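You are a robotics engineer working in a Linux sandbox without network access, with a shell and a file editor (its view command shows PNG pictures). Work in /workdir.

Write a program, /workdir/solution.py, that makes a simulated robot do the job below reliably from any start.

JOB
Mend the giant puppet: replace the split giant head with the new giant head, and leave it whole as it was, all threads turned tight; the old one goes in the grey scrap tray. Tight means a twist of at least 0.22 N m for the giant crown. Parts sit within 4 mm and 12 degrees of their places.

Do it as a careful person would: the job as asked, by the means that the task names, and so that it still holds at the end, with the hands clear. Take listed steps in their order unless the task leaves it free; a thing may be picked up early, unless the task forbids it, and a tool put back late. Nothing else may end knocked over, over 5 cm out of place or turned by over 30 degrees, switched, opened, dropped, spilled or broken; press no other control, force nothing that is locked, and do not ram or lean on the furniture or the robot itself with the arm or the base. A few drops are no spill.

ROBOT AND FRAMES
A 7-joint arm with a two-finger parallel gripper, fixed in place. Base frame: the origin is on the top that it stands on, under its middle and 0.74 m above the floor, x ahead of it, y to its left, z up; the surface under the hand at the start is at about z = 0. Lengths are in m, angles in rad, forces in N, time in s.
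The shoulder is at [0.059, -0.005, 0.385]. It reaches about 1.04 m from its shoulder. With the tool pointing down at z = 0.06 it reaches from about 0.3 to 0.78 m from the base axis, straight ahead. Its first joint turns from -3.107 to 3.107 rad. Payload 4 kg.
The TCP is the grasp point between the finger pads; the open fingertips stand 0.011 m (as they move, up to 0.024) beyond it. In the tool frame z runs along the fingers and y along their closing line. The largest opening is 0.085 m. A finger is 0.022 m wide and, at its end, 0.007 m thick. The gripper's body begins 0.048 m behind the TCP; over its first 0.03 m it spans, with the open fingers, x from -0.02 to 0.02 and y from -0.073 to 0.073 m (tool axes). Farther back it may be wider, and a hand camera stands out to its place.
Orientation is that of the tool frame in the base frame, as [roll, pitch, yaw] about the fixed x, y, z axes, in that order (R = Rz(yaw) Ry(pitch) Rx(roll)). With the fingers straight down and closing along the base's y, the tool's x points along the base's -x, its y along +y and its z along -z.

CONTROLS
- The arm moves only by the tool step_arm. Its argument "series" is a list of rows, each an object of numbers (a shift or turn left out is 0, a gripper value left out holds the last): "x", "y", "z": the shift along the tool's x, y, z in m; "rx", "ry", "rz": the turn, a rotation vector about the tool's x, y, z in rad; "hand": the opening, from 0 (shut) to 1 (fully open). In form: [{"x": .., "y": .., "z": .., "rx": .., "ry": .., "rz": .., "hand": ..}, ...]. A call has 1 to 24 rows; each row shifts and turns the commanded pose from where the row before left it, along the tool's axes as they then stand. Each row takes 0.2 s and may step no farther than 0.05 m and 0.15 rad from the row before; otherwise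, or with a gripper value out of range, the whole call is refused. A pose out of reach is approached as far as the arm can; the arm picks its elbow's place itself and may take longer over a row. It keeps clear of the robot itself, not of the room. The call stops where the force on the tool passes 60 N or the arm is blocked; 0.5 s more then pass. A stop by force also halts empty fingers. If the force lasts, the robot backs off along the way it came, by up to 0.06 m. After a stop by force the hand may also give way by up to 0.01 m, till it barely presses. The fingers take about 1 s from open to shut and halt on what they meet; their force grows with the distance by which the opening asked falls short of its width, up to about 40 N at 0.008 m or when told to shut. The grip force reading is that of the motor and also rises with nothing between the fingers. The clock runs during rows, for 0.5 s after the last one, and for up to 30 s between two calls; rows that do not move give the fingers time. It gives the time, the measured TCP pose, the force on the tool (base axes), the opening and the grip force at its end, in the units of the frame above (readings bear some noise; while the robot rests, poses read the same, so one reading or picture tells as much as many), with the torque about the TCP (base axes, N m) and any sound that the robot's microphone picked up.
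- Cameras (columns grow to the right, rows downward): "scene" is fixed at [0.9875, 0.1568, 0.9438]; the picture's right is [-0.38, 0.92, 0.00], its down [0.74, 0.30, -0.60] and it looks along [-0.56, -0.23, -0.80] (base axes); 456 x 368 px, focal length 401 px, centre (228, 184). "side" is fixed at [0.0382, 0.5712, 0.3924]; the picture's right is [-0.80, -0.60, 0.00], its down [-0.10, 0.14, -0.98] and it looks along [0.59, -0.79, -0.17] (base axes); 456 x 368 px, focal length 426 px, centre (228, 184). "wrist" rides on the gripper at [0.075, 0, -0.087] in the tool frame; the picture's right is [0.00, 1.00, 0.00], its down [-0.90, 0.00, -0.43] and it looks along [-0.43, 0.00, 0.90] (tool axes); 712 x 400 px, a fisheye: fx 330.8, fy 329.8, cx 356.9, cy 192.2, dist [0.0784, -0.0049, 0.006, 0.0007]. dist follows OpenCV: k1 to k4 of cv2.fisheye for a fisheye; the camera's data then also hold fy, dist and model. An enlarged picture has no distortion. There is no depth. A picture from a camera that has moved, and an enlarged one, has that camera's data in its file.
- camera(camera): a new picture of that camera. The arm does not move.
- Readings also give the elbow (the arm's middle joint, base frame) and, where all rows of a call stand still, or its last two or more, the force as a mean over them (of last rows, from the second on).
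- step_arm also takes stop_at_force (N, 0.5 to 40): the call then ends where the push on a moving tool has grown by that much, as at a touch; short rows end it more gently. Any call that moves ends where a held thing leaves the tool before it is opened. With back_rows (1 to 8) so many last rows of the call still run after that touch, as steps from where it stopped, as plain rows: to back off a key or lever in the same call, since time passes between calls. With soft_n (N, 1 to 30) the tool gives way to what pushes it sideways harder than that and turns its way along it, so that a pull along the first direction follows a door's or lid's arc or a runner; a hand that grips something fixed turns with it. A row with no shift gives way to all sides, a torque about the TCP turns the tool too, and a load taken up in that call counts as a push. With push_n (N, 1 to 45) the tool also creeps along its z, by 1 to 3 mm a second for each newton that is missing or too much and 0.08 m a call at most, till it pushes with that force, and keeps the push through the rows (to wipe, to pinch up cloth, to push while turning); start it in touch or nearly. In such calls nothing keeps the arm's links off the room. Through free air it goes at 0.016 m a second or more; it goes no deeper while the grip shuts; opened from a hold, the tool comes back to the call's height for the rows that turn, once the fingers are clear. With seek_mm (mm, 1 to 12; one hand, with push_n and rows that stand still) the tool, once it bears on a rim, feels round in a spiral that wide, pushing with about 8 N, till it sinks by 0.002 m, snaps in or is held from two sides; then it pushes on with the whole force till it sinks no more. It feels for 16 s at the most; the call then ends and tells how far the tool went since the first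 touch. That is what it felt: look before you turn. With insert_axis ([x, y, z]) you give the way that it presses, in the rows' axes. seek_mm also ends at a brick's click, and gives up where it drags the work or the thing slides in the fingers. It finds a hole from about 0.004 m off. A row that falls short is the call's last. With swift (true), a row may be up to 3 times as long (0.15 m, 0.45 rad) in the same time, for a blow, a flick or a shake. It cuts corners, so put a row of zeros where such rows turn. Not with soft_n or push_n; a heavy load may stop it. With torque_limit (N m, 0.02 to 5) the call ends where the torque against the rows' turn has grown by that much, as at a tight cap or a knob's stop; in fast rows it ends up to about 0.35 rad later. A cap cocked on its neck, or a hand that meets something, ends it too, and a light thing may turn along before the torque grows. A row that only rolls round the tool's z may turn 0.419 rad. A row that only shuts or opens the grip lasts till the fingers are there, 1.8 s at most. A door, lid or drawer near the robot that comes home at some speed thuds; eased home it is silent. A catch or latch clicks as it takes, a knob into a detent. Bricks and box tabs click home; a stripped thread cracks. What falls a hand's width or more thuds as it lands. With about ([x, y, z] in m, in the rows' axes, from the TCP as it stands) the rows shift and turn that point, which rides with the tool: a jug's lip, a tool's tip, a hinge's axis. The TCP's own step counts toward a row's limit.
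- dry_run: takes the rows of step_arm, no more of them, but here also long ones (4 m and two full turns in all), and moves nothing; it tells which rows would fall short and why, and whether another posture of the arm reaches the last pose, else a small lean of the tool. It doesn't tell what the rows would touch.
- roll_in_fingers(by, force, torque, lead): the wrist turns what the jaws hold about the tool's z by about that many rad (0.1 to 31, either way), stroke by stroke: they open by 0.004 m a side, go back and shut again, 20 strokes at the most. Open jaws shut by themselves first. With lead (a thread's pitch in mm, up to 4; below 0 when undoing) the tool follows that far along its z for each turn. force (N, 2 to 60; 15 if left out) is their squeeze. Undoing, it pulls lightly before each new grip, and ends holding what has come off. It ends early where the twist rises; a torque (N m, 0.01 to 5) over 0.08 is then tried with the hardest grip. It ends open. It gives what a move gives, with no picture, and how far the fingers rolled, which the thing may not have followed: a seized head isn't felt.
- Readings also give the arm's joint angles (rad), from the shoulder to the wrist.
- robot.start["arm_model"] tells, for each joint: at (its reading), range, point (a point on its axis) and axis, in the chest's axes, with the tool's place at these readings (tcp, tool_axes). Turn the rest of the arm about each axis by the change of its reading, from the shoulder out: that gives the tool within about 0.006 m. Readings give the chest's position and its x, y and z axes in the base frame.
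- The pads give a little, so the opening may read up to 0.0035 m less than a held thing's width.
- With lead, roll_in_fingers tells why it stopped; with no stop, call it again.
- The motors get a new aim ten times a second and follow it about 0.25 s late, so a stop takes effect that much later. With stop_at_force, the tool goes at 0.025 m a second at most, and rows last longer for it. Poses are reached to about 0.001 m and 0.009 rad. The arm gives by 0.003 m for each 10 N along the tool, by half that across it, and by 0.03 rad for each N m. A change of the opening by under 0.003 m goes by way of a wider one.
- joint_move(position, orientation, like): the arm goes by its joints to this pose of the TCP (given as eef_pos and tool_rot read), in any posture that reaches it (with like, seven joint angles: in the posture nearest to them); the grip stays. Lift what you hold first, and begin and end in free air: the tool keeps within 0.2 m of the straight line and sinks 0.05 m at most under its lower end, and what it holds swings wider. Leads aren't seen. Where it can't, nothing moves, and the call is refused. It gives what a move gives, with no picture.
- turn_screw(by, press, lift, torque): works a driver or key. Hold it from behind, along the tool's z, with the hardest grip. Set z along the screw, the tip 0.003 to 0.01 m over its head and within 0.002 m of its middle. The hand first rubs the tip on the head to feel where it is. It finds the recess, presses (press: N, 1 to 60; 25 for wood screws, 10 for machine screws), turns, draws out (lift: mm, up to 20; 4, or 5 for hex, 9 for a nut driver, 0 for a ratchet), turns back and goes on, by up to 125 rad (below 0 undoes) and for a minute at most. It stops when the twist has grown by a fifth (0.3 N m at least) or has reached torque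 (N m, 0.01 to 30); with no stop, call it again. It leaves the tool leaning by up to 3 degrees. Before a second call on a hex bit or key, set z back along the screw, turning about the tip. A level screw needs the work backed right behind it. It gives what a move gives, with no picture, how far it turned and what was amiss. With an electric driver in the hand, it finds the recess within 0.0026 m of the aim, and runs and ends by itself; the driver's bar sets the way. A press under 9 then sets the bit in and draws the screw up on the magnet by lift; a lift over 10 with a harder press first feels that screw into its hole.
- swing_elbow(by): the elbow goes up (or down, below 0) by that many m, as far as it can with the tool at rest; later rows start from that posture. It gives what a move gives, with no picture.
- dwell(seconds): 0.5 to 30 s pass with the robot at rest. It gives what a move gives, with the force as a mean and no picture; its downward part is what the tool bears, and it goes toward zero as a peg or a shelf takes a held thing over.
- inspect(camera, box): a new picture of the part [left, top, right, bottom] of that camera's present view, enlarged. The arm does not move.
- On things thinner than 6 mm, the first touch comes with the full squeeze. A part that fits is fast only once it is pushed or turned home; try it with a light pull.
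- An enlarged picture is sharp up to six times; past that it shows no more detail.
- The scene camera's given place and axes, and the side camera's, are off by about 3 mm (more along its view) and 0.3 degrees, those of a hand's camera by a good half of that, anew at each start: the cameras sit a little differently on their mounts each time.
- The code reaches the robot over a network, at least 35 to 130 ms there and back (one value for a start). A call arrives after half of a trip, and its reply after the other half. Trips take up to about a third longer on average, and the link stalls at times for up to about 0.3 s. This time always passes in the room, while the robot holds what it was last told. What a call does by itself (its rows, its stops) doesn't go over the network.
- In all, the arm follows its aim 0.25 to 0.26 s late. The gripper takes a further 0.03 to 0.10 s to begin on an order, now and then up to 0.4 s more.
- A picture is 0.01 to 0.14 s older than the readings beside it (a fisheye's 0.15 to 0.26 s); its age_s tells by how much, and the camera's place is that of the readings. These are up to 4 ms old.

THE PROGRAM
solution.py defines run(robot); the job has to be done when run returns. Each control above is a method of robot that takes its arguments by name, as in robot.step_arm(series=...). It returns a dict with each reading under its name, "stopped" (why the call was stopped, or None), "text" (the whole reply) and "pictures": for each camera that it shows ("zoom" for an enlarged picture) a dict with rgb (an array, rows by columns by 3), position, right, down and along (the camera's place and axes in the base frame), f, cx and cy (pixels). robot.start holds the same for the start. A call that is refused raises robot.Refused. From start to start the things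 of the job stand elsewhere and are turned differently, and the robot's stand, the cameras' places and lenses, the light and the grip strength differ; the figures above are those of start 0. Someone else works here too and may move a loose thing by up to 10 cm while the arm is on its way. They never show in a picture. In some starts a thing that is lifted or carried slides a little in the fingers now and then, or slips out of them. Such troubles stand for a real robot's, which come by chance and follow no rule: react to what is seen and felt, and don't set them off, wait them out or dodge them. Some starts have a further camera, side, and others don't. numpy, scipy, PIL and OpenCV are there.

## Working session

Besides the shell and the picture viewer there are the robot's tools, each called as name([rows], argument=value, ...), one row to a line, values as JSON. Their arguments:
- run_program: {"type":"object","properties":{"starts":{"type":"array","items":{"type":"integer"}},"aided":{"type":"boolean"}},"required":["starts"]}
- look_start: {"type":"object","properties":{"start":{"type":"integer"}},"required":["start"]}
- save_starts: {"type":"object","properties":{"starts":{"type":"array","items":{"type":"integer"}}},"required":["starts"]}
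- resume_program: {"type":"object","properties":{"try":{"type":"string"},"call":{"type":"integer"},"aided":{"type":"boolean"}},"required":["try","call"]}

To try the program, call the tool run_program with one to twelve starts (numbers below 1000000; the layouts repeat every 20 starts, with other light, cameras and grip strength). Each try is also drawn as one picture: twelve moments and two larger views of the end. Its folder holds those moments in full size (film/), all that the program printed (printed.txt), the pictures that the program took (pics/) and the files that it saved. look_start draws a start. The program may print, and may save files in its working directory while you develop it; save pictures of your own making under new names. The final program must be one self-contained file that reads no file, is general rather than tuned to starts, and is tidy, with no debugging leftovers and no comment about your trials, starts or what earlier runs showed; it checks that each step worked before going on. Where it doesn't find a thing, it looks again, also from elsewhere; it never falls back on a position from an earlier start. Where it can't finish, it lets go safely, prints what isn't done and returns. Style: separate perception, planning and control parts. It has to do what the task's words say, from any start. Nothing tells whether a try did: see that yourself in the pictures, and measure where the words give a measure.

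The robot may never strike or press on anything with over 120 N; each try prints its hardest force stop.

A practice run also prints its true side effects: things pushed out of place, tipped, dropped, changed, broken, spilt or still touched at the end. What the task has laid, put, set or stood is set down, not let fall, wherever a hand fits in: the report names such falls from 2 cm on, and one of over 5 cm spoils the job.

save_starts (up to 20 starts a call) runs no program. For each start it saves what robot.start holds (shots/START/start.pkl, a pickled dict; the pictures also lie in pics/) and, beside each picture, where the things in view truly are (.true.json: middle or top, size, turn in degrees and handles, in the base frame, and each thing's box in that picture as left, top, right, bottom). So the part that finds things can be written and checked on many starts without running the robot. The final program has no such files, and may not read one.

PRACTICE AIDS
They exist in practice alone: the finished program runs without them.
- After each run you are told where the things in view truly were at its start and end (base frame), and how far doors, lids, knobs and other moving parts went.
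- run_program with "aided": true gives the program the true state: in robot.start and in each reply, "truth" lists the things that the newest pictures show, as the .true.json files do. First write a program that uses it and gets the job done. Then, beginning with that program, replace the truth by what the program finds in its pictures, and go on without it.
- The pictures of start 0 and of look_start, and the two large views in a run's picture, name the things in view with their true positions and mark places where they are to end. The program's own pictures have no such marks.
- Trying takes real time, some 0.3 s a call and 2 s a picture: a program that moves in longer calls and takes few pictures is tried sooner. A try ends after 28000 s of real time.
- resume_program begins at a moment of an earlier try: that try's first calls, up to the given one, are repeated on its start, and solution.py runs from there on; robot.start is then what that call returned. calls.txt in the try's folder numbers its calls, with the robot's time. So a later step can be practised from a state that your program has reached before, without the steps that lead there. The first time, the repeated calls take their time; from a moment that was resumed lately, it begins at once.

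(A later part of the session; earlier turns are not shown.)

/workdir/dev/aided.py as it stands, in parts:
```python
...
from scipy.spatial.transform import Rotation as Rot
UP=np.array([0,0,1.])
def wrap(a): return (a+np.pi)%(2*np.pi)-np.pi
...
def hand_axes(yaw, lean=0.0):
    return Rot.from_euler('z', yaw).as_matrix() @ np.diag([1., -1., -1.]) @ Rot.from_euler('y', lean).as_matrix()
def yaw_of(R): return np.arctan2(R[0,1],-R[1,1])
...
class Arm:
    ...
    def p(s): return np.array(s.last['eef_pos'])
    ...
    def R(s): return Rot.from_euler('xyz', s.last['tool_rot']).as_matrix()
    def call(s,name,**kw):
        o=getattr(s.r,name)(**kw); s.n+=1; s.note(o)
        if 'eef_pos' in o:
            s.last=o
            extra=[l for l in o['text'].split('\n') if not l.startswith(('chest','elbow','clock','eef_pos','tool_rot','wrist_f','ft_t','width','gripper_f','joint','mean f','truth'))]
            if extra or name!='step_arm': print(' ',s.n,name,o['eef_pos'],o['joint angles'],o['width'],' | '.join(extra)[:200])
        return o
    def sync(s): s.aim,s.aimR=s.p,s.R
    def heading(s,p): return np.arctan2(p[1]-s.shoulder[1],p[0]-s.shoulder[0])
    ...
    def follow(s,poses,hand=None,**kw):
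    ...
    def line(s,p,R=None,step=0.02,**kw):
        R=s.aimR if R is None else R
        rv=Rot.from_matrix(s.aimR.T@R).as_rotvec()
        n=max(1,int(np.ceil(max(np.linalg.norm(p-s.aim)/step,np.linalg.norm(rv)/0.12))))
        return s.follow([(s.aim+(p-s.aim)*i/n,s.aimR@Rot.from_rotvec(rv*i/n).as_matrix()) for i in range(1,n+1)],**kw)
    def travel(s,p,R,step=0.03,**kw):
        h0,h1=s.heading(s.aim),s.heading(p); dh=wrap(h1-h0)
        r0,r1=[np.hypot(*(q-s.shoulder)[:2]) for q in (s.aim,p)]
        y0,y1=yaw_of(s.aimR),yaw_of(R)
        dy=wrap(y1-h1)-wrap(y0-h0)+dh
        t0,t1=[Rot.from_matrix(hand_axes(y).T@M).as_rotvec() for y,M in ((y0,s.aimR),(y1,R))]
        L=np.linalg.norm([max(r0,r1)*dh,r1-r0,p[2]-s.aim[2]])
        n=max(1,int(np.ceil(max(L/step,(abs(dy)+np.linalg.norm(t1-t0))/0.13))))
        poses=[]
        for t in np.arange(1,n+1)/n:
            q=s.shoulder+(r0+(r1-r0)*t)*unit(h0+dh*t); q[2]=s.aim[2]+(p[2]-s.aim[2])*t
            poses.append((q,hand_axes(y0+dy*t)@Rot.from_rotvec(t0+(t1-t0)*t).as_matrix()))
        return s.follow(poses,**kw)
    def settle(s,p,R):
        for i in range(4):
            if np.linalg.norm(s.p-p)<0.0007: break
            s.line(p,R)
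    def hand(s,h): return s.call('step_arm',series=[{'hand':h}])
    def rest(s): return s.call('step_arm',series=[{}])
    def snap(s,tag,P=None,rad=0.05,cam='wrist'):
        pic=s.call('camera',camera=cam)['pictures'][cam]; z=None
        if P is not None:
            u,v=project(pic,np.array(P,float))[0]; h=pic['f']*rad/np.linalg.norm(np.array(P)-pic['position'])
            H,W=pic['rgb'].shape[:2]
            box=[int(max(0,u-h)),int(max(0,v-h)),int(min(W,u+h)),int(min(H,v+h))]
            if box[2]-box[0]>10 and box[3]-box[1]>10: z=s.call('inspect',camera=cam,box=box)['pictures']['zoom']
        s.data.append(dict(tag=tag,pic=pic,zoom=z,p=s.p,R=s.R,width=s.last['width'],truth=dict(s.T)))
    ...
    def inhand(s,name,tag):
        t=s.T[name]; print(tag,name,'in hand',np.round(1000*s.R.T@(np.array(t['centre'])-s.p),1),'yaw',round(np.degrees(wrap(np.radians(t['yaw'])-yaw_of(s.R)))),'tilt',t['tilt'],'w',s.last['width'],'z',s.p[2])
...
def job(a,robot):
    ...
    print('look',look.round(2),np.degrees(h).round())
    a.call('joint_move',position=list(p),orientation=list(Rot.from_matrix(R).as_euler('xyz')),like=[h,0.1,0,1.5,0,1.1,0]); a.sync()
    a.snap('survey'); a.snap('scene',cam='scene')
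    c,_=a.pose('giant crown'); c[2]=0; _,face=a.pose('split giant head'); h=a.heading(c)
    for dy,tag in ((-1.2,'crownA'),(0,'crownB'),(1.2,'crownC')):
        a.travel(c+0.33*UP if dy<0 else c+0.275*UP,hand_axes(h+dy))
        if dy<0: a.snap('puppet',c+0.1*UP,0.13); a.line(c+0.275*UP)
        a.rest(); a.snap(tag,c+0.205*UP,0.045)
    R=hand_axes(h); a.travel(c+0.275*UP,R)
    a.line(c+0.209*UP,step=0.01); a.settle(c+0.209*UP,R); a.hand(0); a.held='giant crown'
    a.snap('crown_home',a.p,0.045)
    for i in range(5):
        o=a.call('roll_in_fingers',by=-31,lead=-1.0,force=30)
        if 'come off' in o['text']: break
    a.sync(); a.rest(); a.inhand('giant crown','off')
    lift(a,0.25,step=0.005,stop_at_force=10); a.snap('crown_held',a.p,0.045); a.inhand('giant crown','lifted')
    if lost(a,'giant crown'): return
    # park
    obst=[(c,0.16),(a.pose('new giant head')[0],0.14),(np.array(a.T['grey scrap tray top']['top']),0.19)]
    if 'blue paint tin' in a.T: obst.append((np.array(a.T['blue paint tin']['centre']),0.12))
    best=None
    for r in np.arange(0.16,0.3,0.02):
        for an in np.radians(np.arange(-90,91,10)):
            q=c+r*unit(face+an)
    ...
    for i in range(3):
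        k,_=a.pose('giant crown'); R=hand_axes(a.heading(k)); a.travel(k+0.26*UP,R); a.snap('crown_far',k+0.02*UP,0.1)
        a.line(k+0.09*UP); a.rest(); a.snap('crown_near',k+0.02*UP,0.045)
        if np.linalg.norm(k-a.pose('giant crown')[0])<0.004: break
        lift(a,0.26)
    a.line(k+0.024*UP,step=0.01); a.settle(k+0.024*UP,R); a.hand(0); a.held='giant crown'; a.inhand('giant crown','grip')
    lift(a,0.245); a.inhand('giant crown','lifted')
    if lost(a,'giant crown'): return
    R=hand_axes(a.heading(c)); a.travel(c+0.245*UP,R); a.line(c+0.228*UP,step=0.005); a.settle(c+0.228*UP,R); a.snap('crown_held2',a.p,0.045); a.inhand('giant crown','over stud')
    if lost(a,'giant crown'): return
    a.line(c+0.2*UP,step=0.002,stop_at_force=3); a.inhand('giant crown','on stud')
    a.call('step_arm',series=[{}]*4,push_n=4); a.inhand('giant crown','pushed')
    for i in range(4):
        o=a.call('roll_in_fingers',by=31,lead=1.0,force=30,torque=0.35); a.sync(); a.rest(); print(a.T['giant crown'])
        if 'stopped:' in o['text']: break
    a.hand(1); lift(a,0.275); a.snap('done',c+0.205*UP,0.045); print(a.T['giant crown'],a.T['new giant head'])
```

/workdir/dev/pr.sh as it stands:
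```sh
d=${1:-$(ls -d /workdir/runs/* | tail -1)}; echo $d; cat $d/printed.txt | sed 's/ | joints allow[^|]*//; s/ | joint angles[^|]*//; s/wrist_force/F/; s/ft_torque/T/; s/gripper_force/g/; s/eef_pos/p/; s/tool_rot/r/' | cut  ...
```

```bash
cd /workdir; d=$(ls -d runs/* | tail -1); ls $d; cut -c1-260 $d/printed.txt | head -24
```

```text
calls.txt
data.pkl
film
film.png
pics
printed.txt
solution.py
look [ 0.86 -0.42  0.05] -28.0
  1 joint_move [0.5066, -0.2335, 0.48] [-0.457, 0.157, 0.031, 1.534, -0.003, 1.031, 0.002] 0.085 
  24 roll_in_fingers [0.4925, -0.2878, 0.2124] [-1.038, 0.853, -0.827, 1.504, 0.686, 1.086, 2.941] 0.0641 fingers rolled: -12.915 | strokes: 5
  25 roll_in_fingers [0.4931, -0.2878, 0.2196] [-1.065, 0.86, -0.873, 1.497, 0.698, 1.11, 2.936] 0.0433 fingers rolled: -12.566 | strokes: 5 | stopped: it has come off its thread and is still held
off giant crown in hand [ 0.2 -0.3  2.5] yaw 25 tilt 0 w 0.0433 z 0.2195
lifted giant crown in hand [0.1 0.1 2.2] yaw 25 tilt 0 w 0.0433 z 0.2502
  30 step_arm [0.4773, -0.2557, 0.2491] [-1.121, 1.525, -2.044, 1.571, 1.517, 2.037, 3.06] 0.0433 out of reach, approached as far as the arm can: row 6 (row 6: joint 6, 7 at its end (1 is at the shoulder); short by 0.005 m and 0.087 rad)
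over park giant crown in hand [-0.9  0.4  2.1] yaw 25 tilt 0 w 0.0433 z 0.2491
low giant crown in hand [-0.5 -0.3  2.6] yaw 25 tilt 0 w 0.0433 z 0.0406
  33 step_arm [0.4096, -0.1499, 0.0266] [-1.19, 1.726, -1.503, 2.053, 1.738, 1.574, 2.669] 0.0433 stopped in row 9: the force on the tool changed by as much as was asked; the commanded pose now lies on the row's line, as far along as the tool got
  40 step_arm [0.4195, -0.1614, 0.2568] [-1.079, 1.513, -2.105, 1.885, 1.326, 2.049, 3.056] 0.085 out of reach, approached as far as the arm can: row 4 (row 4: joint 6, 7 at its end (1 is at the shoulder); short by 0.004 m and 0.105 rad)
Traceback (most recent call last):
  File "solution.py", line 100, in run
    try: job(a,robot)
         ~~~^^^^^^^^^
  File "solution.py", line 146, in job
    a.travel(c+0.235*UP,hand_axes(face)); a.rest(); a.snap('old_top',c+0.17*UP,0.05)
    ~~~~~~~~^^^^^^^^^^^^^^^^^^^^^^^^^^^^
  File "solution.py", line 75, in travel
    return s.follow(poses,**kw)
```

```bash
cd /workdir; python3 - <<'E'
s=open('dev/aided.py').read()
s=s.replace("dy=wrap(y1-h1)-wrap(y0-h0)+dh","q7=s.last['joint angles'][6]; dy=wrap(y1-h1)-(q7+wrap(y0-h0-q7))+dh")
s=s.replace("    def settle(s,p,R):","""    def roll(s,ang,rise=0.0,step=0.4,**kw):
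        n=max(1,int(np.ceil(abs(ang)/step))); p,R=s.aim,s.aimR
        return s.follow([(p+UP*rise*i/n,R@Rot.from_euler('z',ang*i/n).as_matrix()) for i in range(1,n+1)],**kw)
    def settle(s,p,R):""")
s=s.replace("""    R=hand_axes(h); a.travel(c+0.275*UP,R)
    a.line(c+0.209*UP,step=0.01); a.settle(c+0.209*UP,R); a.hand(0); a.held='giant crown'
    a.snap('crown_home',a.p,0.045)
    for i in range(5):
        o=a.call('roll_in_fingers',by=-31,lead=-1.0,force=30)
        if 'come off' in o['text']: break
    a.sync(); a.rest(); a.inhand('giant crown','off')
""","""    R=hand_axes(h-1.5); a.travel(c+0.275*UP,R)
    a.line(c+0.209*UP,step=0.01); a.held='giant crown'
    z=0.209
    for i in range(14):
        a.settle(c+z*UP,R); a.hand(0)
        if i==0: a.snap('crown_home',a.p,0.045)
        o=a.roll(-3.0,0.00048); z+=0.00048
        print('undo',i,o['eef_pos'],o['wrist_force'],o['ft_torque'],o['joint angles'],o['width'],a.T['giant crown']['yaw'],a.T['giant crown']['foot_top_z'])
        if i>=7:
            z0=a.p[2]; o=a.line(a.aim+0.008*UP,step=0.001,stop_at_force=5)
            if not o['stopped']: break
            a.line(np.r_[a.aim[:2],z0])
        a.hand(0.72); a.roll(3.0)
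    a.rest(); a.inhand('giant crown','off')
""")
s=s.replace("""R=hand_axes(a.heading(c)); a.travel(c+0.245*UP,R)""","""R=hand_axes(a.heading(c)+1.5); a.travel(c+0.245*UP,R)""")
s=s.replace("""    for i in range(4):
        o=a.call('roll_in_fingers',by=31,lead=1.0,force=30,torque=0.35); a.sync(); a.rest(); print(a.T['giant crown'])
        if 'stopped:' in o['text']: break
""","""    z=a.p[2]
    for i in range(14):
        y0=yaw_of(a.R)
        o=a.roll(3.0,-0.00048,step=0.3 if i<7 else 0.1,torque_limit=0.15,**({'push_n':4} if i<2 else {})); z-=0.00048
        print('do',i,o['eef_pos'],o['wrist_force'],o['ft_torque'],round((y0-yaw_of(a.R))%(2*np.pi),2),o['width'],a.T['giant crown']['yaw'],a.T['giant crown']['foot_top_z'])
        if o['stopped']: break
        a.hand(0.72); a.travel(c+z*UP,R); a.settle(c+z*UP,R); a.hand(0)
    for i in range(14):
        o=a.roll(0.03); print(o['ft_torque'][2],a.T['giant crown']['yaw'],end='; ')
""")
open('dev/aided.py','w').write(s)
E
cp dev/aided.py solution.py
```

```text
(no output)
```

run_program(starts=[5], aided=true)

```text
start 5: the program ran to its end; ended at 209 s after 145 calls; force stops 0; side effects: none; picture: runs/010_start5/film.png
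truly, at the start (base frame, m): new giant head middle [0.564, -0.124, 0.036], turned 160.0 degrees; giant crown middle [0.493, -0.288, 0.208], turned 171.0 degrees; split giant head middle [0.494, -0.284, 0.148], turned 171.0 degrees; grey scrap tray top [0.745, -0.338, 0.004], turned -176.0 degrees
truly, at the end (base frame, m): new giant head middle [0.495, -0.155, 0.019], turned -91.0 degrees; giant crown middle [0.41, -0.152, 0.024], turned -153.0 degrees; split giant head middle [0.748, -0.339, 0.04], turned 60.0 degrees; grey scrap tray top [0.745, -0.338, 0.004], turned -176.0 degrees; giant leaflet middle [0.45, -0.553, 0.133], turned 171.0 degrees; grey scrap tray middle [0.745, -0.338, 0.018], turned -176.0 degrees
123.0 [0.187, 0.235]
undo 6 [0.493, -0.2877, 0.212] [1.5, 2.3, -5.2] [0.1, 0.07, 0.02] [-1.124, 0.951, -1.04, 1.501, 0.859, 1.185, 0.852] 0.043 -65.0 [0.187, 0.236]
undo 7 [0.4935, -0.2873, 0.2131] [1.2, 4.5, -4.0] [-0.07, -0.14, -0.05] [-1.124, 0.955, -1.047, 1.496, 0.862, 1.197, 0.846] 0.0427 107.0 [0.188, 0.236]
  73 step_arm [0.4935, -0.2874, 0.2132] [-1.127, 0.956, -1.051, 1.496, 0.86, 1.197, 0.859] 0.0427 stopped in row 5: the force on the tool changed by as much as was asked; the commanded pose now lies on the row's line, as far along as the tool got
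undo 8 [0.4931, -0.2888, 0.2144] [0.5, 2.4, -0.7] [0.08, 0.06, -0.02] [-1.124, 0.958, -1.047, 1.484, 0.853, 1.21, 0.85] 0.0434 -79.0 [0.189, 0.238]
off giant crown in hand [ 0.3 -0.5  1. ] yaw -131 tilt 1 w 0.0434 z 0.222
lifted giant crown in hand [-0.2 -0.1  1.5] yaw -131 tilt 1 w 0.0434 z 0.2515
over park giant crown in hand [ 0.2 -0.5  0.8] yaw -131 tilt 0 w 0.0434 z 0.2488
low giant crown in hand [-0.2  0.4  0.2] yaw -130 tilt 0 w 0.0434 z 0.0402
  91 step_arm [0.4095, -0.1517, 0.0251] [-0.616, 0.937, -0.288, 2.065, 0.974, 0.284, -0.923] 0.0434 stopped in row 10: the force on the tool changed by as much as was asked; the commanded pose now lies on the row's line, as far along as the tool got
home split giant head in hand [-3.8  0.7 24.3] yaw 90 tilt 0 w 0.0506 z 0.1721
lifted split giant head in hand [-2.4  0.2 21.1] yaw 91 tilt 2 w 0.0511 z 0.2756
over tray split giant head in hand [-1.3  0.3 20.2] yaw 86 tilt 2 w 0.0511 z 0.2254
  115 step_arm [0.7449, -0.3364, 0.0594] [-0.646, 1.286, -0.508, 0.934, 0.723, 0.7, -0.386] 0.0511 stopped in row 16: the force on the tool changed by as much as was asked; the commanded pose now lies on the row's line, as far along as the tool got
grip lean 0 flip False new giant head in hand [ 4.3  0.5 24.1] yaw 90 tilt 0 w 0.0512 z 0.0601
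lifted new giant head in hand [ 4.   0.4 24.5] yaw 90 tilt 0 w 0.0512 z 0.2745
  139 step_arm [0.4932, -0.2893, 0.2728] [-1.155, 0.908, -1.148, 1.419, 0.826, 1.337, 1.388] 0.0002 heard: thud | stopped in row 6: the held thing left the tool; the commanded pose is now the measured one
over post new giant head in hand [132.  -20.5 254. ] yaw -172 tilt 79 w 0.0002 z 0.2727
  143 dwell [0.4933, -0.2891, 0.2727] [-1.154, 0.908, -1.148, 1.419, 0.826, 1.337, 1.388] 0.0002 
!! LOST new giant head {'name': 'new giant head', 'centre': [0.495, -0.155, 0.019], 'size': [0.052, 0.068, 0.072], 'yaw': -91.0, 'tilt': 79, 'foot_top_z': [-0.026, 0.064]}
```

```bash
cd /workdir; d=$(ls -d runs/* | tail -1); cut -c1-200 $d/printed.txt | head -36
```

```text
look [ 0.86 -0.42  0.05] -28.0
  1 joint_move [0.5066, -0.2335, 0.48] [-0.457, 0.157, 0.031, 1.534, -0.003, 1.031, 0.002] 0.085 
undo 0 [0.493, -0.2877, 0.2095] [1.1, 0.0, -0.2] [-0.02, 0.04, 0.05] [-1.122, 0.949, -1.03, 1.506, 0.855, 1.175, 0.85] 0.0433 -18.0 [0.184, 0.233]
undo 1 [0.4929, -0.2879, 0.21] [-0.7, 1.2, -0.4] [-0.2, -0.13, 0.01] [-1.119, 0.948, -1.025, 1.504, 0.852, 1.176, 0.85] 0.0426 154.0 [0.185, 0.233]
undo 2 [0.4933, -0.2877, 0.2102] [0.2, 6.2, -0.4] [0.08, -0.02, -0.01] [-1.121, 0.949, -1.031, 1.504, 0.855, 1.178, 0.853] 0.0435 -33.0 [0.185, 0.234]
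undo 3 [0.4928, -0.2881, 0.2108] [-1.3, 2.3, 0.8] [-0.13, -0.15, 0.0] [-1.119, 0.948, -1.03, 1.503, 0.859, 1.183, 0.85] 0.0432 139.0 [0.186, 0.234]
undo 4 [0.4927, -0.2881, 0.2113] [-0.4, -0.5, -3.5] [-0.02, -0.02, -0.01] [-1.119, 0.946, -1.026, 1.503, 0.852, 1.18, 0.845] 0.0424 -49.0 [0.186, 0.235]
undo 5 [0.4931, -0.2877, 0.2118] [0.1, 2.3, -0.9] [0.0, 0.02, -0.02] [-1.122, 0.951, -1.037, 1.501, 0.859, 1.187, 0.845] 0.0433 123.0 [0.187, 0.235]
undo 6 [0.493, -0.2877, 0.212] [1.5, 2.3, -5.2] [0.1, 0.07, 0.02] [-1.124, 0.951, -1.04, 1.501, 0.859, 1.185, 0.852] 0.043 -65.0 [0.187, 0.236]
undo 7 [0.4935, -0.2873, 0.2131] [1.2, 4.5, -4.0] [-0.07, -0.14, -0.05] [-1.124, 0.955, -1.047, 1.496, 0.862, 1.197, 0.846] 0.0427 107.0 [0.188, 0.236]
  73 step_arm [0.4935, -0.2874, 0.2132] [-1.127, 0.956, -1.051, 1.496, 0.86, 1.197, 0.859] 0.0427 stopped in row 5: the force on the tool changed by as much as was asked; the commanded pose now lies o
undo 8 [0.4931, -0.2888, 0.2144] [0.5, 2.4, -0.7] [0.08, 0.06, -0.02] [-1.124, 0.958, -1.047, 1.484, 0.853, 1.21, 0.85] 0.0434 -79.0 [0.189, 0.238]
off giant crown in hand [ 0.3 -0.5  1. ] yaw -131 tilt 1 w 0.0434 z 0.222
lifted giant crown in hand [-0.2 -0.1  1.5] yaw -131 tilt 1 w 0.0434 z 0.2515
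over park giant crown in hand [ 0.2 -0.5  0.8] yaw -131 tilt 0 w 0.0434 z 0.2488
low giant crown in hand [-0.2  0.4  0.2] yaw -130 tilt 0 w 0.0434 z 0.0402
  91 step_arm [0.4095, -0.1517, 0.0251] [-0.616, 0.937, -0.288, 2.065, 0.974, 0.284, -0.923] 0.0434 stopped in row 10: the force on the tool changed by as much as was asked; the commanded pose now lie
home split giant head in hand [-3.8  0.7 24.3] yaw 90 tilt 0 w 0.0506 z 0.1721
lifted split giant head in hand [-2.4  0.2 21.1] yaw 91 tilt 2 w 0.0511 z 0.2756
over tray split giant head in hand [-1.3  0.3 20.2] yaw 86 tilt 2 w 0.0511 z 0.2254
  115 step_arm [0.7449, -0.3364, 0.0594] [-0.646, 1.286, -0.508, 0.934, 0.723, 0.7, -0.386] 0.0511 stopped in row 16: the force on the tool changed by as much as was asked; the commanded pose now lies
grip lean 0 flip False new giant head in hand [ 4.3  0.5 24.1] yaw 90 tilt 0 w 0.0512 z 0.0601
lifted new giant head in hand [ 4.   0.4 24.5] yaw 90 tilt 0 w 0.0512 z 0.2745
  139 step_arm [0.4932, -0.2893, 0.2728] [-1.155, 0.908, -1.148, 1.419, 0.826, 1.337, 1.388] 0.0002 heard: thud | stopped in row 6: the held thing left the tool; the commanded pose is now the measured
over post new giant head in hand [132.  -20.5 254. ] yaw -172 tilt 79 w 0.0002 z 0.2727
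  143 dwell [0.4933, -0.2891, 0.2727] [-1.154, 0.908, -1.148, 1.419, 0.826, 1.337, 1.388] 0.0002 
!! LOST new giant head {'name': 'new giant head', 'centre': [0.495, -0.155, 0.019], 'size': [0.052, 0.068, 0.072], 'yaw': -91.0, 'tilt': 79, 'foot_top_z': [-0.026, 0.064]}
```

```bash
cd /workdir; python3 - <<'E'
s=open('dev/aided.py').read()
s=s.replace("UP=np.array","LOG=open('log.txt','w')\nimport builtins\ndef print(*a,**k): builtins.print(*a,file=LOG,flush=True,**k)\nUP=np.array",1)
open('dev/aided.py','w').write(s)
E
cp dev/aided.py solution.py
```

```text
(no output)
```

run_program(starts=[1,2,3,4,6,7,8,10,12,15,16,17], aided=true)

```text
start 1: the program ran to its end; ended at 127 s after 84 calls; force stops 0; side effects: none; picture: runs/011_start1/film.png
truly, at the start (base frame, m): new giant head middle [0.279, -0.204, 0.036], turned 142.0 degrees; giant crown middle [0.493, -0.217, 0.208], turned 171.0 degrees; split giant head middle [0.494, -0.214, 0.148], turned 171.0 degrees; grey scrap tray top [0.737, -0.223, 0.004], turned 148.0 degrees; blue paint tin middle [0.347, 0.131, 0.025], turned 175.0 degrees
truly, at the end (base frame, m): new giant head middle [0.279, -0.204, 0.036], turned 142.0 degrees; giant crown middle [0.347, -0.14, 0.019], turned -49.0 degrees; split giant head middle [0.494, -0.214, 0.148], turned 171.0 degrees; grey scrap tray top [0.737, -0.223, 0.004], turned 148.0 degrees; blue paint tin middle [0.347, 0.131, 0.025], turned 175.0 degrees; grey scrap tray middle [0.737, -0.223, 0.018], turned 148.0 degrees

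start 2: the program ran to its end; ended at 357 s after 229 calls; force stops 0; side effects: none; picture: runs/011_start2/film.png
truly, at the start (base frame, m): new giant head middle [0.268, -0.159, 0.036], turned -30.0 degrees; giant crown middle [0.422, -0.217, 0.208], turned 171.0 degrees; split giant head middle [0.423, -0.214, 0.148], turned 171.0 degrees; grey scrap tray top [0.684, -0.196, 0.004], turned 166.0 degrees; blue paint tin middle [0.276, 0.131, 0.025], turned 175.0 degrees
truly, at the end (base frame, m): new giant head middle [0.423, -0.213, 0.148], turned 169.0 degrees; giant crown middle [0.422, -0.217, 0.208], turned -106.0 degrees; split giant head middle [0.688, -0.199, 0.04], turned 71.0 degrees; grey scrap tray top [0.684, -0.196, 0.004], turned 166.0 degrees; giant leaflet middle [0.379, -0.483, 0.133], turned 171.0 degrees; grey scrap tray middle [0.684, -0.196, 0.018], turned 166.0 degrees

start 3: the program ran to its end; ended at 350 s after 233 calls; force stops 0; side effects: none; picture: runs/011_start3/film.png
truly, at the start (base frame, m): new giant head middle [0.136, -0.23, 0.036], turned -153.0 degrees; giant crown middle [0.145, -0.452, 0.208], turned 126.0 degrees; split giant head middle [0.148, -0.45, 0.148], turned 126.0 degrees; grey scrap tray top [0.259, -0.682, 0.004], turned 131.0 degrees; giant leaflet middle [-0.074, -0.609, 0.133], turned 126.0 degrees
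truly, at the end (base frame, m): new giant head middle [0.148, -0.45, 0.148], turned 127.0 degrees; giant crown middle [0.145, -0.452, 0.208], turned -142.0 degrees; split giant head middle [0.26, -0.685, 0.04], turned 16.0 degrees; grey scrap tray top [0.259, -0.682, 0.004], turned 131.0 degrees; giant leaflet middle [-0.074, -0.609, 0.133], turned 126.0 degrees; grey scrap tray middle [0.259, -0.682, 0.018], turned 131.0 degrees

start 4: the program ran to its end; ended at 362 s after 237 calls; force stops 0; side effects: none; picture: runs/011_start4/film.png
truly, at the start (base frame, m): new giant head middle [0.528, -0.082, 0.036], turned 121.0 degrees; giant crown middle [0.493, -0.217, 0.208], turned 171.0 degrees; split giant head middle [0.494, -0.214, 0.148], turned 171.0 degrees; grey scrap tray top [0.71, -0.19, 0.004], turned -150.0 degrees
truly, at the end (base frame, m): new giant head middle [0.494, -0.214, 0.148], turned 171.0 degrees; giant crown middle [0.493, -0.217, 0.208], turned -99.0 degrees; split giant head middle [0.713, -0.192, 0.04], turned 74.0 degrees; grey scrap tray top [0.71, -0.19, 0.004], turned -150.0 degrees; giant leaflet middle [0.442, -0.475, 0.133], turned 169.0 degrees; grey scrap tray middle [0.71, -0.19, 0.018], turned -150.0 degrees

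start 6: the program ran to its end; ended at 387 s after 241 calls; force stops 0; side effects: none; picture: runs/011_start6/film.png
truly, at the start (base frame, m): new giant head middle [0.252, -0.141, 0.036], turned 122.0 degrees; giant crown middle [0.422, -0.359, 0.208], turned 171.0 degrees; split giant head middle [0.423, -0.355, 0.148], turned 171.0 degrees; grey scrap tray top [0.696, -0.3, 0.004], turned 138.0 degrees
truly, at the end (base frame, m): new giant head middle [0.423, -0.355, 0.148], turned 171.0 degrees; giant crown middle [0.422, -0.359, 0.208], turned -102.0 degrees; split giant head middle [0.701, -0.302, 0.04], turned 65.0 degrees; grey scrap tray top [0.696, -0.3, 0.004], turned 138.0 degrees; giant leaflet middle [0.379, -0.624, 0.133], turned 171.0 degrees; grey scrap tray middle [0.696, -0.3, 0.018], turned 138.0 degrees

start 7: the program ran to its end; ended at 238 s after 161 calls; force stops 0; side effects: none; picture: runs/011_start7/film.png
truly, at the start (base frame, m): new giant head middle [0.549, -0.232, 0.036], turned -10.0 degrees; giant crown middle [0.493, -0.359, 0.208], turned 171.0 degrees; split giant head middle [0.494, -0.355, 0.148], turned 171.0 degrees; grey scrap tray top [0.746, -0.416, 0.004], turned -167.0 degrees
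truly, at the end (base frame, m): new giant head middle [0.494, -0.355, 0.148], turned 171.0 degrees; giant crown middle [0.371, -0.261, 0.024], turned -157.0 degrees; split giant head middle [0.749, -0.417, 0.04], turned 59.0 degrees; grey scrap tray top [0.746, -0.416, 0.004], turned -167.0 degrees; blue paint tin middle [0.347, -0.011, 0.025], turned 175.0 degrees; giant leaflet middle [0.45, -0.624, 0.133], turned 171.0 degrees; grey scrap tray middle [0.746, -0.416, 0.018], turned -167.0 degrees

start 8: the program ran to its end; ended at 191 s after 137 calls; force stops 0; side effects: none; picture: runs/011_start8/film.png
truly, at the start (base frame, m): new giant head middle [0.082, -0.245, 0.036], turned 66.0 degrees; giant crown middle [0.145, -0.452, 0.208], turned 126.0 degrees; split giant head middle [0.148, -0.45, 0.148], turned 126.0 degrees; grey scrap tray top [0.374, -0.607, 0.004], turned 95.0 degrees
truly, at the end (base frame, m): new giant head middle [0.09, -0.249, 0.036], turned 67.0 degrees; giant crown middle [0.276, -0.358, 0.024], turned 166.0 degrees; split giant head middle [0.374, -0.61, 0.04], turned 27.0 degrees; grey scrap tray top [0.374, -0.607, 0.004], turned 95.0 degrees; blue paint tin middle [0.288, -0.103, 0.025], turned 130.0 degrees; giant leaflet middle [-0.074, -0.609, 0.133], turned 126.0 degrees

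start 10: the program ran to its end; ended at 354 s after 231 calls; force stops 0; side effects: none; picture: runs/011_start10/film.png
truly, at the start (base frame, m): new giant head middle [0.368, -0.113, 0.036], turned 35.0 degrees; giant crown middle [0.493, -0.217, 0.208], turned 171.0 degrees; split giant head middle [0.494, -0.214, 0.148], turned 171.0 degrees; grey scrap tray top [0.773, -0.182, 0.004], turned -169.0 degrees; blue paint tin middle [0.347, 0.131, 0.025], turned 175.0 degrees
truly, at the end (base frame, m): new giant head middle [0.494, -0.213, 0.148], turned 171.0 degrees; giant crown middle [0.493, -0.217, 0.208], turned -105.0 degrees; split giant head middle [0.777, -0.183, 0.04], turned 76.0 degrees; grey scrap tray top [0.773, -0.182, 0.004], turned -169.0 degrees; giant leaflet middle [0.45, -0.482, 0.133], turned 171.0 degrees; grey scrap tray middle [0.773, -0.182, 0.018], turned -169.0 degrees

start 12: the program ran to its end; ended at 375 s after 254 calls; force stops 0; side effects: none; picture: runs/011_start12/film.png
truly, at the start (base frame, m): new giant head middle [0.206, -0.187, 0.036], turned -159.0 degrees; giant crown middle [0.422, -0.217, 0.208], turned 171.0 degrees; split giant head middle [0.423, -0.214, 0.148], turned 171.0 degrees; grey scrap tray top [0.682, -0.24, 0.004], turned 154.0 degrees
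truly, at the end (base frame, m): new giant head middle [0.423, -0.213, 0.148], turned 171.0 degrees; giant crown middle [0.422, -0.217, 0.208], turned -105.0 degrees; split giant head middle [0.685, -0.241, 0.04], turned 69.0 degrees; grey scrap tray top [0.682, -0.24, 0.004], turned 154.0 degrees; giant leaflet middle [0.379, -0.482, 0.133], turned 171.0 degrees; grey scrap tray middle [0.682, -0.24, 0.018], turned 154.0 degrees

start 15: the program ran to its end; ended at 370 s after 233 calls; force stops 0; side effects: none; picture: runs/011_start15/film.png
truly, at the start (base frame, m): new giant head middle [0.122, -0.235, 0.036], turned -142.0 degrees; giant crown middle [0.195, -0.402, 0.208], turned 126.0 degrees; split giant head middle [0.198, -0.4, 0.148], turned 126.0 degrees; grey scrap tray top [0.386, -0.592, 0.004], turned 123.0 degrees
truly, at the end (base frame, m): new giant head middle [0.198, -0.4, 0.148], turned 126.0 degrees; giant crown middle [0.195, -0.402, 0.208], turned -150.0 degrees; split giant head middle [0.386, -0.596, 0.04], turned 29.0 degrees; grey scrap tray top [0.386, -0.592, 0.004], turned 123.0 degrees; giant leaflet middle [-0.023, -0.559, 0.133], turned 126.0 degrees; grey scrap tray middle [0.386, -0.592, 0.018], turned 123.0 degrees

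start 16: the program ran to its end; ended at 358 s after 227 calls; force stops 0; side effects: none; picture: runs/011_start16/film.png
truly, at the start (base frame, m): new giant head middle [0.197, -0.203, 0.036], turned -37.0 degrees; giant crown middle [0.387, -0.182, 0.208], turned 171.0 degrees; split giant head middle [0.388, -0.178, 0.148], turned 171.0 degrees; grey scrap tray top [0.607, -0.219, 0.004], turned -172.0 degrees
truly, at the end (base frame, m): new giant head middle [0.388, -0.178, 0.148], turned 171.0 degrees; giant crown middle [0.387, -0.182, 0.208], turned -107.0 degrees; split giant head middle [0.611, -0.22, 0.04], turned 69.0 degrees; grey scrap tray top [0.607, -0.219, 0.004], turned -172.0 degrees; giant leaflet middle [0.344, -0.447, 0.133], turned 171.0 degrees; grey scrap tray middle [0.607, -0.219, 0.018], turned -172.0 degrees

start 17: the program ran to its end; ended at 367 s after 236 calls; force stops 0; side effects: none; picture: runs/011_start17/film.png
truly, at the start (base frame, m): new giant head middle [0.303, -0.025, 0.036], turned -74.0 degrees; giant crown middle [0.458, -0.111, 0.208], turned 171.0 degrees; split giant head middle [0.458, -0.108, 0.148], turned 171.0 degrees; grey scrap tray top [0.689, -0.059, 0.004], turned 172.0 degrees
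truly, at the end (base frame, m): new giant head middle [0.459, -0.107, 0.148], turned 171.0 degrees; giant crown middle [0.458, -0.111, 0.208], turned -149.0 degrees; split giant head middle [0.692, -0.058, 0.04], turned 85.0 degrees; grey scrap tray top [0.689, -0.059, 0.004], turned 172.0 degrees; giant leaflet middle [0.414, -0.376, 0.133], turned 171.0 degrees; grey scrap tray middle [0.689, -0.059, 0.018], turned 172.0 degrees
```

```bash
cd /workdir; for d in runs/011*; do echo $d; grep -h '!!\|out of reach\|heard\|left the' $d/log.txt | cut -c1-220; done
```

```text
runs/011_start1
  80 step_arm [0.517, -0.0589, 0.2528] [-0.642, 0.674, -0.824, 1.672, 0.557, 1.047, -0.475] 0.0 heard: thud | stopped in row 9: the held thing left the tool; the commanded pose is now the measured one
!! LOST giant crown {'name': 'giant crown', 'centre': [0.347, -0.14, 0.019], 'size': [0.044, 0.044, 0.048], 'yaw': -49.0, 'tilt': 104, 'foot_top_z': [-0.016, 0.054]}
runs/011_start10
  !! MOVED new giant head [0.368, -0.113, 0.036] 35.0 -> [0.357, -0.098, 0.036] 36.0 0
  !! MOVED new giant head [0.357, -0.098, 0.036] 36.0 -> [0.341, -0.071, 0.037] 40.0 2
runs/011_start12
  !! MOVED giant crown [0.446, -0.058, 0.024] -149.0 -> [0.417, -0.092, 0.024] -152.0 0
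runs/011_start15
runs/011_start16
runs/011_start17
runs/011_start2
runs/011_start3
runs/011_start4
runs/011_start6
runs/011_start7
  158 step_arm [0.3865, -0.239, 0.1875] [-1.114, 0.651, -0.698, 1.948, 0.607, 0.754, -0.56] 0.0002 stopped in row 11: the held thing left the tool; the commanded pose is now the measured one
!! LOST giant crown {'name': 'giant crown', 'centre': [0.371, -0.261, 0.024], 'size': [0.044, 0.044, 0.048], 'yaw': -157.0, 'tilt': 0, 'foot_top_z': [0.0, 0.048]}
runs/011_start8
  134 step_arm [0.0775, -0.2433, 0.2038] [-2.094, 0.421, -0.883, 2.361, 0.651, 0.684, 0.276] 0.0 stopped in row 9: the held thing left the tool; the commanded pose is now the measured one
!! LOST new giant head {'name': 'new giant head', 'centre': [0.09, -0.249, 0.036], 'size': [0.052, 0.068, 0.072], 'yaw': 67.0, 'tilt': 0, 'foot_top_z': [0.0, 0.072]}
```

```bash
cd /workdir; cat > dev/ds.py <<'E'
import pickle,glob,numpy as np,cv2
def load(pat='runs/011*'):
    out=[]
    for d in sorted(glob.glob('/workdir/'+pat)):
        try: D=pickle.load(open(d+'/data.pkl','rb'))
        except Exception: continue
        for x in D: x['run']=d.split('/')[-1]; out.append(x)
    return out
def sheet(ims,n,w,path='/workdir/dev/m.png',labels=None):
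    o=[]
    for k,i in enumerate(ims):
        if i.ndim==2: i=np.dstack([i]*3)
        i=cv2.resize(np.ascontiguousarray(i[...,::-1]).astype(np.uint8),(w,int(i.shape[0]*w/i.shape[1])),interpolation=cv2.INTER_AREA)
        if labels: cv2.putText(i,str(labels[k]),(3,12),0,.4,(0,255,255),1)
        o.append(i)
    H=max(i.shape[0] for i in o)
    o=[cv2.copyMakeBorder(i,0,H-i.shape[0],0,0,0) for i in o]
    while len(o)%n: o.append(o[0]*0)
    cv2.imwrite(path,np.vstack([np.hstack(o[i:i+n]) for i in range(0,len(o),n)]))
E
cd dev; python3 - <<'E'
from ds import *
D=load()
S=[x for x in D if x['tag']=='survey']
sheet([x['pic']['rgb'] for x in S],3,520,labels=[x['run'] for x in S])
E
cd ..; grep -h 'insert\|^do \|^[-0-9.]* [-0-9.]*; ' runs/011_start{2,17}/log.txt | cut -c1-200;  for d in runs/011*; do grep -h 'over post\|over stud\|over tray' $d/log.txt | cut -c1-90; done
```

```text
insert new giant head in hand [ 5.6  0.6 21.2] yaw 80 tilt 1 w 0.0507 z 0.2372
insert new giant head in hand [ 5.7  1.6 21.2] yaw 80 tilt 1 w 0.0507 z 0.2372
insert new giant head in hand [ 5.7  1.6 21.2] yaw 80 tilt 1 w 0.0507 z 0.2372
insert new giant head in hand [ 5.5  1.5 21.1] yaw 80 tilt 1 w 0.0507 z 0.2371
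do 0 [0.422, -0.2178, 0.2123] [-0.2, -3.5, 2.7] [0.01, 0.09, -0.01] 3.01 0.0432 105.0 [0.187, 0.236]
do 1 [0.422, -0.2179, 0.2116] [-1.6, -2.4, 3.4] [0.01, 0.03, 0.02] 3.0 0.0432 -67.0 [0.187, 0.235]
do 2 [0.4222, -0.2175, 0.2115] [-0.3, -2.8, 0.7] [-0.1, -0.08, 0.04] 3.01 0.0429 120.0 [0.187, 0.235]
do 3 [0.4223, -0.2174, 0.2114] [-1.8, -0.9, 0.4] [0.05, -0.11, -0.05] 3.0 0.0432 -52.0 [0.186, 0.234]
do 4 [0.422, -0.2176, 0.211] [0.9, -1.7, -0.3] [0.05, -0.11, 0.0] 3.01 0.0432 136.0 [0.186, 0.234]
do 5 [0.4222, -0.2172, 0.2105] [1.5, -3.0, -1.0] [0.07, -0.13, -0.04] 3.0 0.0425 -36.0 [0.185, 0.233]
do 6 [0.4221, -0.2175, 0.2094] [1.7, -3.4, -0.9] [0.02, 0.03, 0.04] 3.01 0.0432 152.0 [0.185, 0.233]
do 7 [0.422, -0.2179, 0.2095] [2.6, -3.6, -1.0] [0.04, 0.04, 0.01] 3.0 0.0436 -19.0 [0.184, 0.232]
do 8 [0.422, -0.2173, 0.2089] [0.3, 0.1, 0.0] [0.22, -0.09, -0.08] 1.16 0.0426 -85.0 [0.184, 0.232]
0.18 -87.0; 0.2 -89.0; 0.23 -90.0; 0.19 -92.0; 0.25 -94.0; 0.34 -96.0; 0.02 -97.0; 0.3 -99.0; 0.54 -100.0; 0.14 -102.0; 0.46 -103.0; 0.68 -104.0; 0.68 -106.0; 0.54 -106.0; {'name': 'giant crown', 'cen
insert new giant head in hand [-2.4 -0.2 24.9] yaw -90 tilt 0 w 0.0511 z 0.1725
do 0 [0.4576, -0.111, 0.2119] [-5.3, -0.3, 5.0] [0.03, 0.01, 0.04] 3.0 0.0426 112.0 [0.188, 0.236]
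do 1 [0.4576, -0.1118, 0.2186] [-3.2, -1.2, 3.8] [0.03, -0.03, -0.01] 3.0 0.0436 -60.0 [0.187, 0.235]
do 2 [0.4577, -0.1114, 0.2186] [-6.0, -0.2, 0.4] [-0.1, -0.21, 0.02] 3.0 0.0436 128.0 [0.187, 0.235]
do 3 [0.4574, -0.1119, 0.2183] [-1.8, -3.5, -0.2] [0.01, -0.09, 0.01] 3.01 0.0428 -45.0 [0.186, 0.235]
do 4 [0.4574, -0.1117, 0.2188] [-1.6, -2.6, 0.7] [-0.03, -0.09, -0.03] 3.0 0.0437 143.0 [0.186, 0.234]
do 5 [0.4577, -0.1114, 0.2185] [-0.9, -0.4, 0.5] [-0.04, 0.04, 0.06] 3.0 0.0434 -29.0 [0.185, 0.234]
do 6 [0.4573, -0.1115, 0.2177] [-2.1, -3.3, 0.2] [0.01, 0.04, 0.03] 3.01 0.0425 159.0 [0.185, 0.233]
do 7 [0.4573, -0.1121, 0.2174] [-0.9, -5.6, 1.3] [-0.13, 0.19, 0.04] 3.01 0.0435 -14.0 [0.184, 0.233]
do 8 [0.458, -0.1116, 0.2169] [-0.1, -1.2, -0.5] [0.04, -0.04, -0.1] 2.08 0.0433 -133.0 [0.184, 0.232]
0.17 -134.0; 0.2 -136.0; 0.22 -137.0; 0.11 -139.0; 0.25 -141.0; 0.33 -142.0; 0.37 -144.0; 0.32 -145.0; 0.26 -145.0; 0.3 -145.0; 0.41 -146.0; 0.44 -147.0; 0.48 -148.0; 0.57 -149.0; {'name': 'giant crow
over tray split giant head in hand [-5.1 -0.3 23.2] yaw 90 tilt 0 w 0.0508 z 0.2245
over post new giant head in hand [ 4.8 -0.3 24.3] yaw 90 tilt 1 w 0.0513 z 0.2753
over stud giant crown in hand [ 0.1  0.3 -0.3] yaw -141 tilt 1 w 0.0434 z 0.2277
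over tray split giant head in hand [-5.6  0.1 23.7] yaw 90 tilt 0 w 0.0505 z 0.2232
over post new giant head in hand [-1.9 -0.6 24.5] yaw -90 tilt 0 w 0.0513 z 0.2762
over stud giant crown in hand [-0.  -0.6  0.2] yaw -139 tilt 0 w 0.0431 z 0.2282
over tray split giant head in hand [-3.6  0.2 24.4] yaw 90 tilt 0 w 0.0508 z 0.2252
over post new giant head in hand [-0.7 -0.1 24.6] yaw -90 tilt 0 w 0.0511 z 0.2744
over stud giant crown in hand [-0.2  0.1  0.1] yaw -141 tilt 0 w 0.0433 z 0.2281
over tray split giant head in hand [-3.2  0.3 23.9] yaw 90 tilt 0 w 0.0511 z 0.2235
over post new giant head in hand [ 8.3 -0.1 23.2] yaw 90 tilt 0 w 0.0511 z 0.2764
over stud giant crown in hand [-0.1 -0.5  0.1] yaw -138 tilt 0 w 0.0435 z 0.2281
over tray split giant head in hand [-5.4  0.6 23.7] yaw 90 tilt 0 w 0.0508 z 0.2241
over post new giant head in hand [-2.2  0.4 25.2] yaw -90 tilt 0 w 0.0511 z 0.2728
over stud giant crown in hand [ 0.3 -0.  -0.4] yaw -147 tilt 0 w 0.0426 z 0.2286
over tray split giant head in hand [-3.7  0.1 20.5] yaw 89 tilt 1 w 0.0511 z 0.2245
over post new giant head in hand [ 5.6  1.1 21.3] yaw 80 tilt 1 w 0.0507 z 0.2763
over stud giant crown in hand [-0.6 -0.2  0.9] yaw -138 tilt 0 w 0.0432 z 0.2279
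over tray split giant head in hand [-5.3 -0.5 23.2] yaw 89 tilt 1 w 0.0509 z 0.2236
over post new giant head in hand [-2.  -0.5 24.5] yaw -89 tilt 0 w 0.0511 z 0.2742
over stud giant crown in hand [0.2 0.2 0.8] yaw -134 tilt 0 w 0.0437 z 0.2278
over tray split giant head in hand [-4.4 -0.4 24.1] yaw 90 tilt 0 w 0.0508 z 0.2231
over post new giant head in hand [ 3.9  0.1 25. ] yaw 90 tilt 0 w 0.0511 z 0.274
over stud giant crown in hand [-0.1 -0.3  0.3] yaw -140 tilt 0 w 0.0431 z 0.2273
over tray split giant head in hand [-3.6 -0.4 23.2] yaw 90 tilt 0 w 0.0512 z 0.226
over post new giant head in hand [ 8.6  0.1 24. ] yaw 90 tilt 0 w 0.0509 z 0.2742
over stud giant crown in hand [ 0.7 -0.  -0.8] yaw -120 tilt 1 w 0.0427 z 0.2282
over tray split giant head in hand [-4.6  0.2 23.7] yaw 90 tilt 0 w 0.0504 z 0.2228
over post new giant head in hand [ 4.3  0.5 24.2] yaw 90 tilt 0 w 0.051 z 0.2742
over tray split giant head in hand [-4.4  0.6 23.5] yaw 89 tilt 0 w 0.0507 z 0.2226
```

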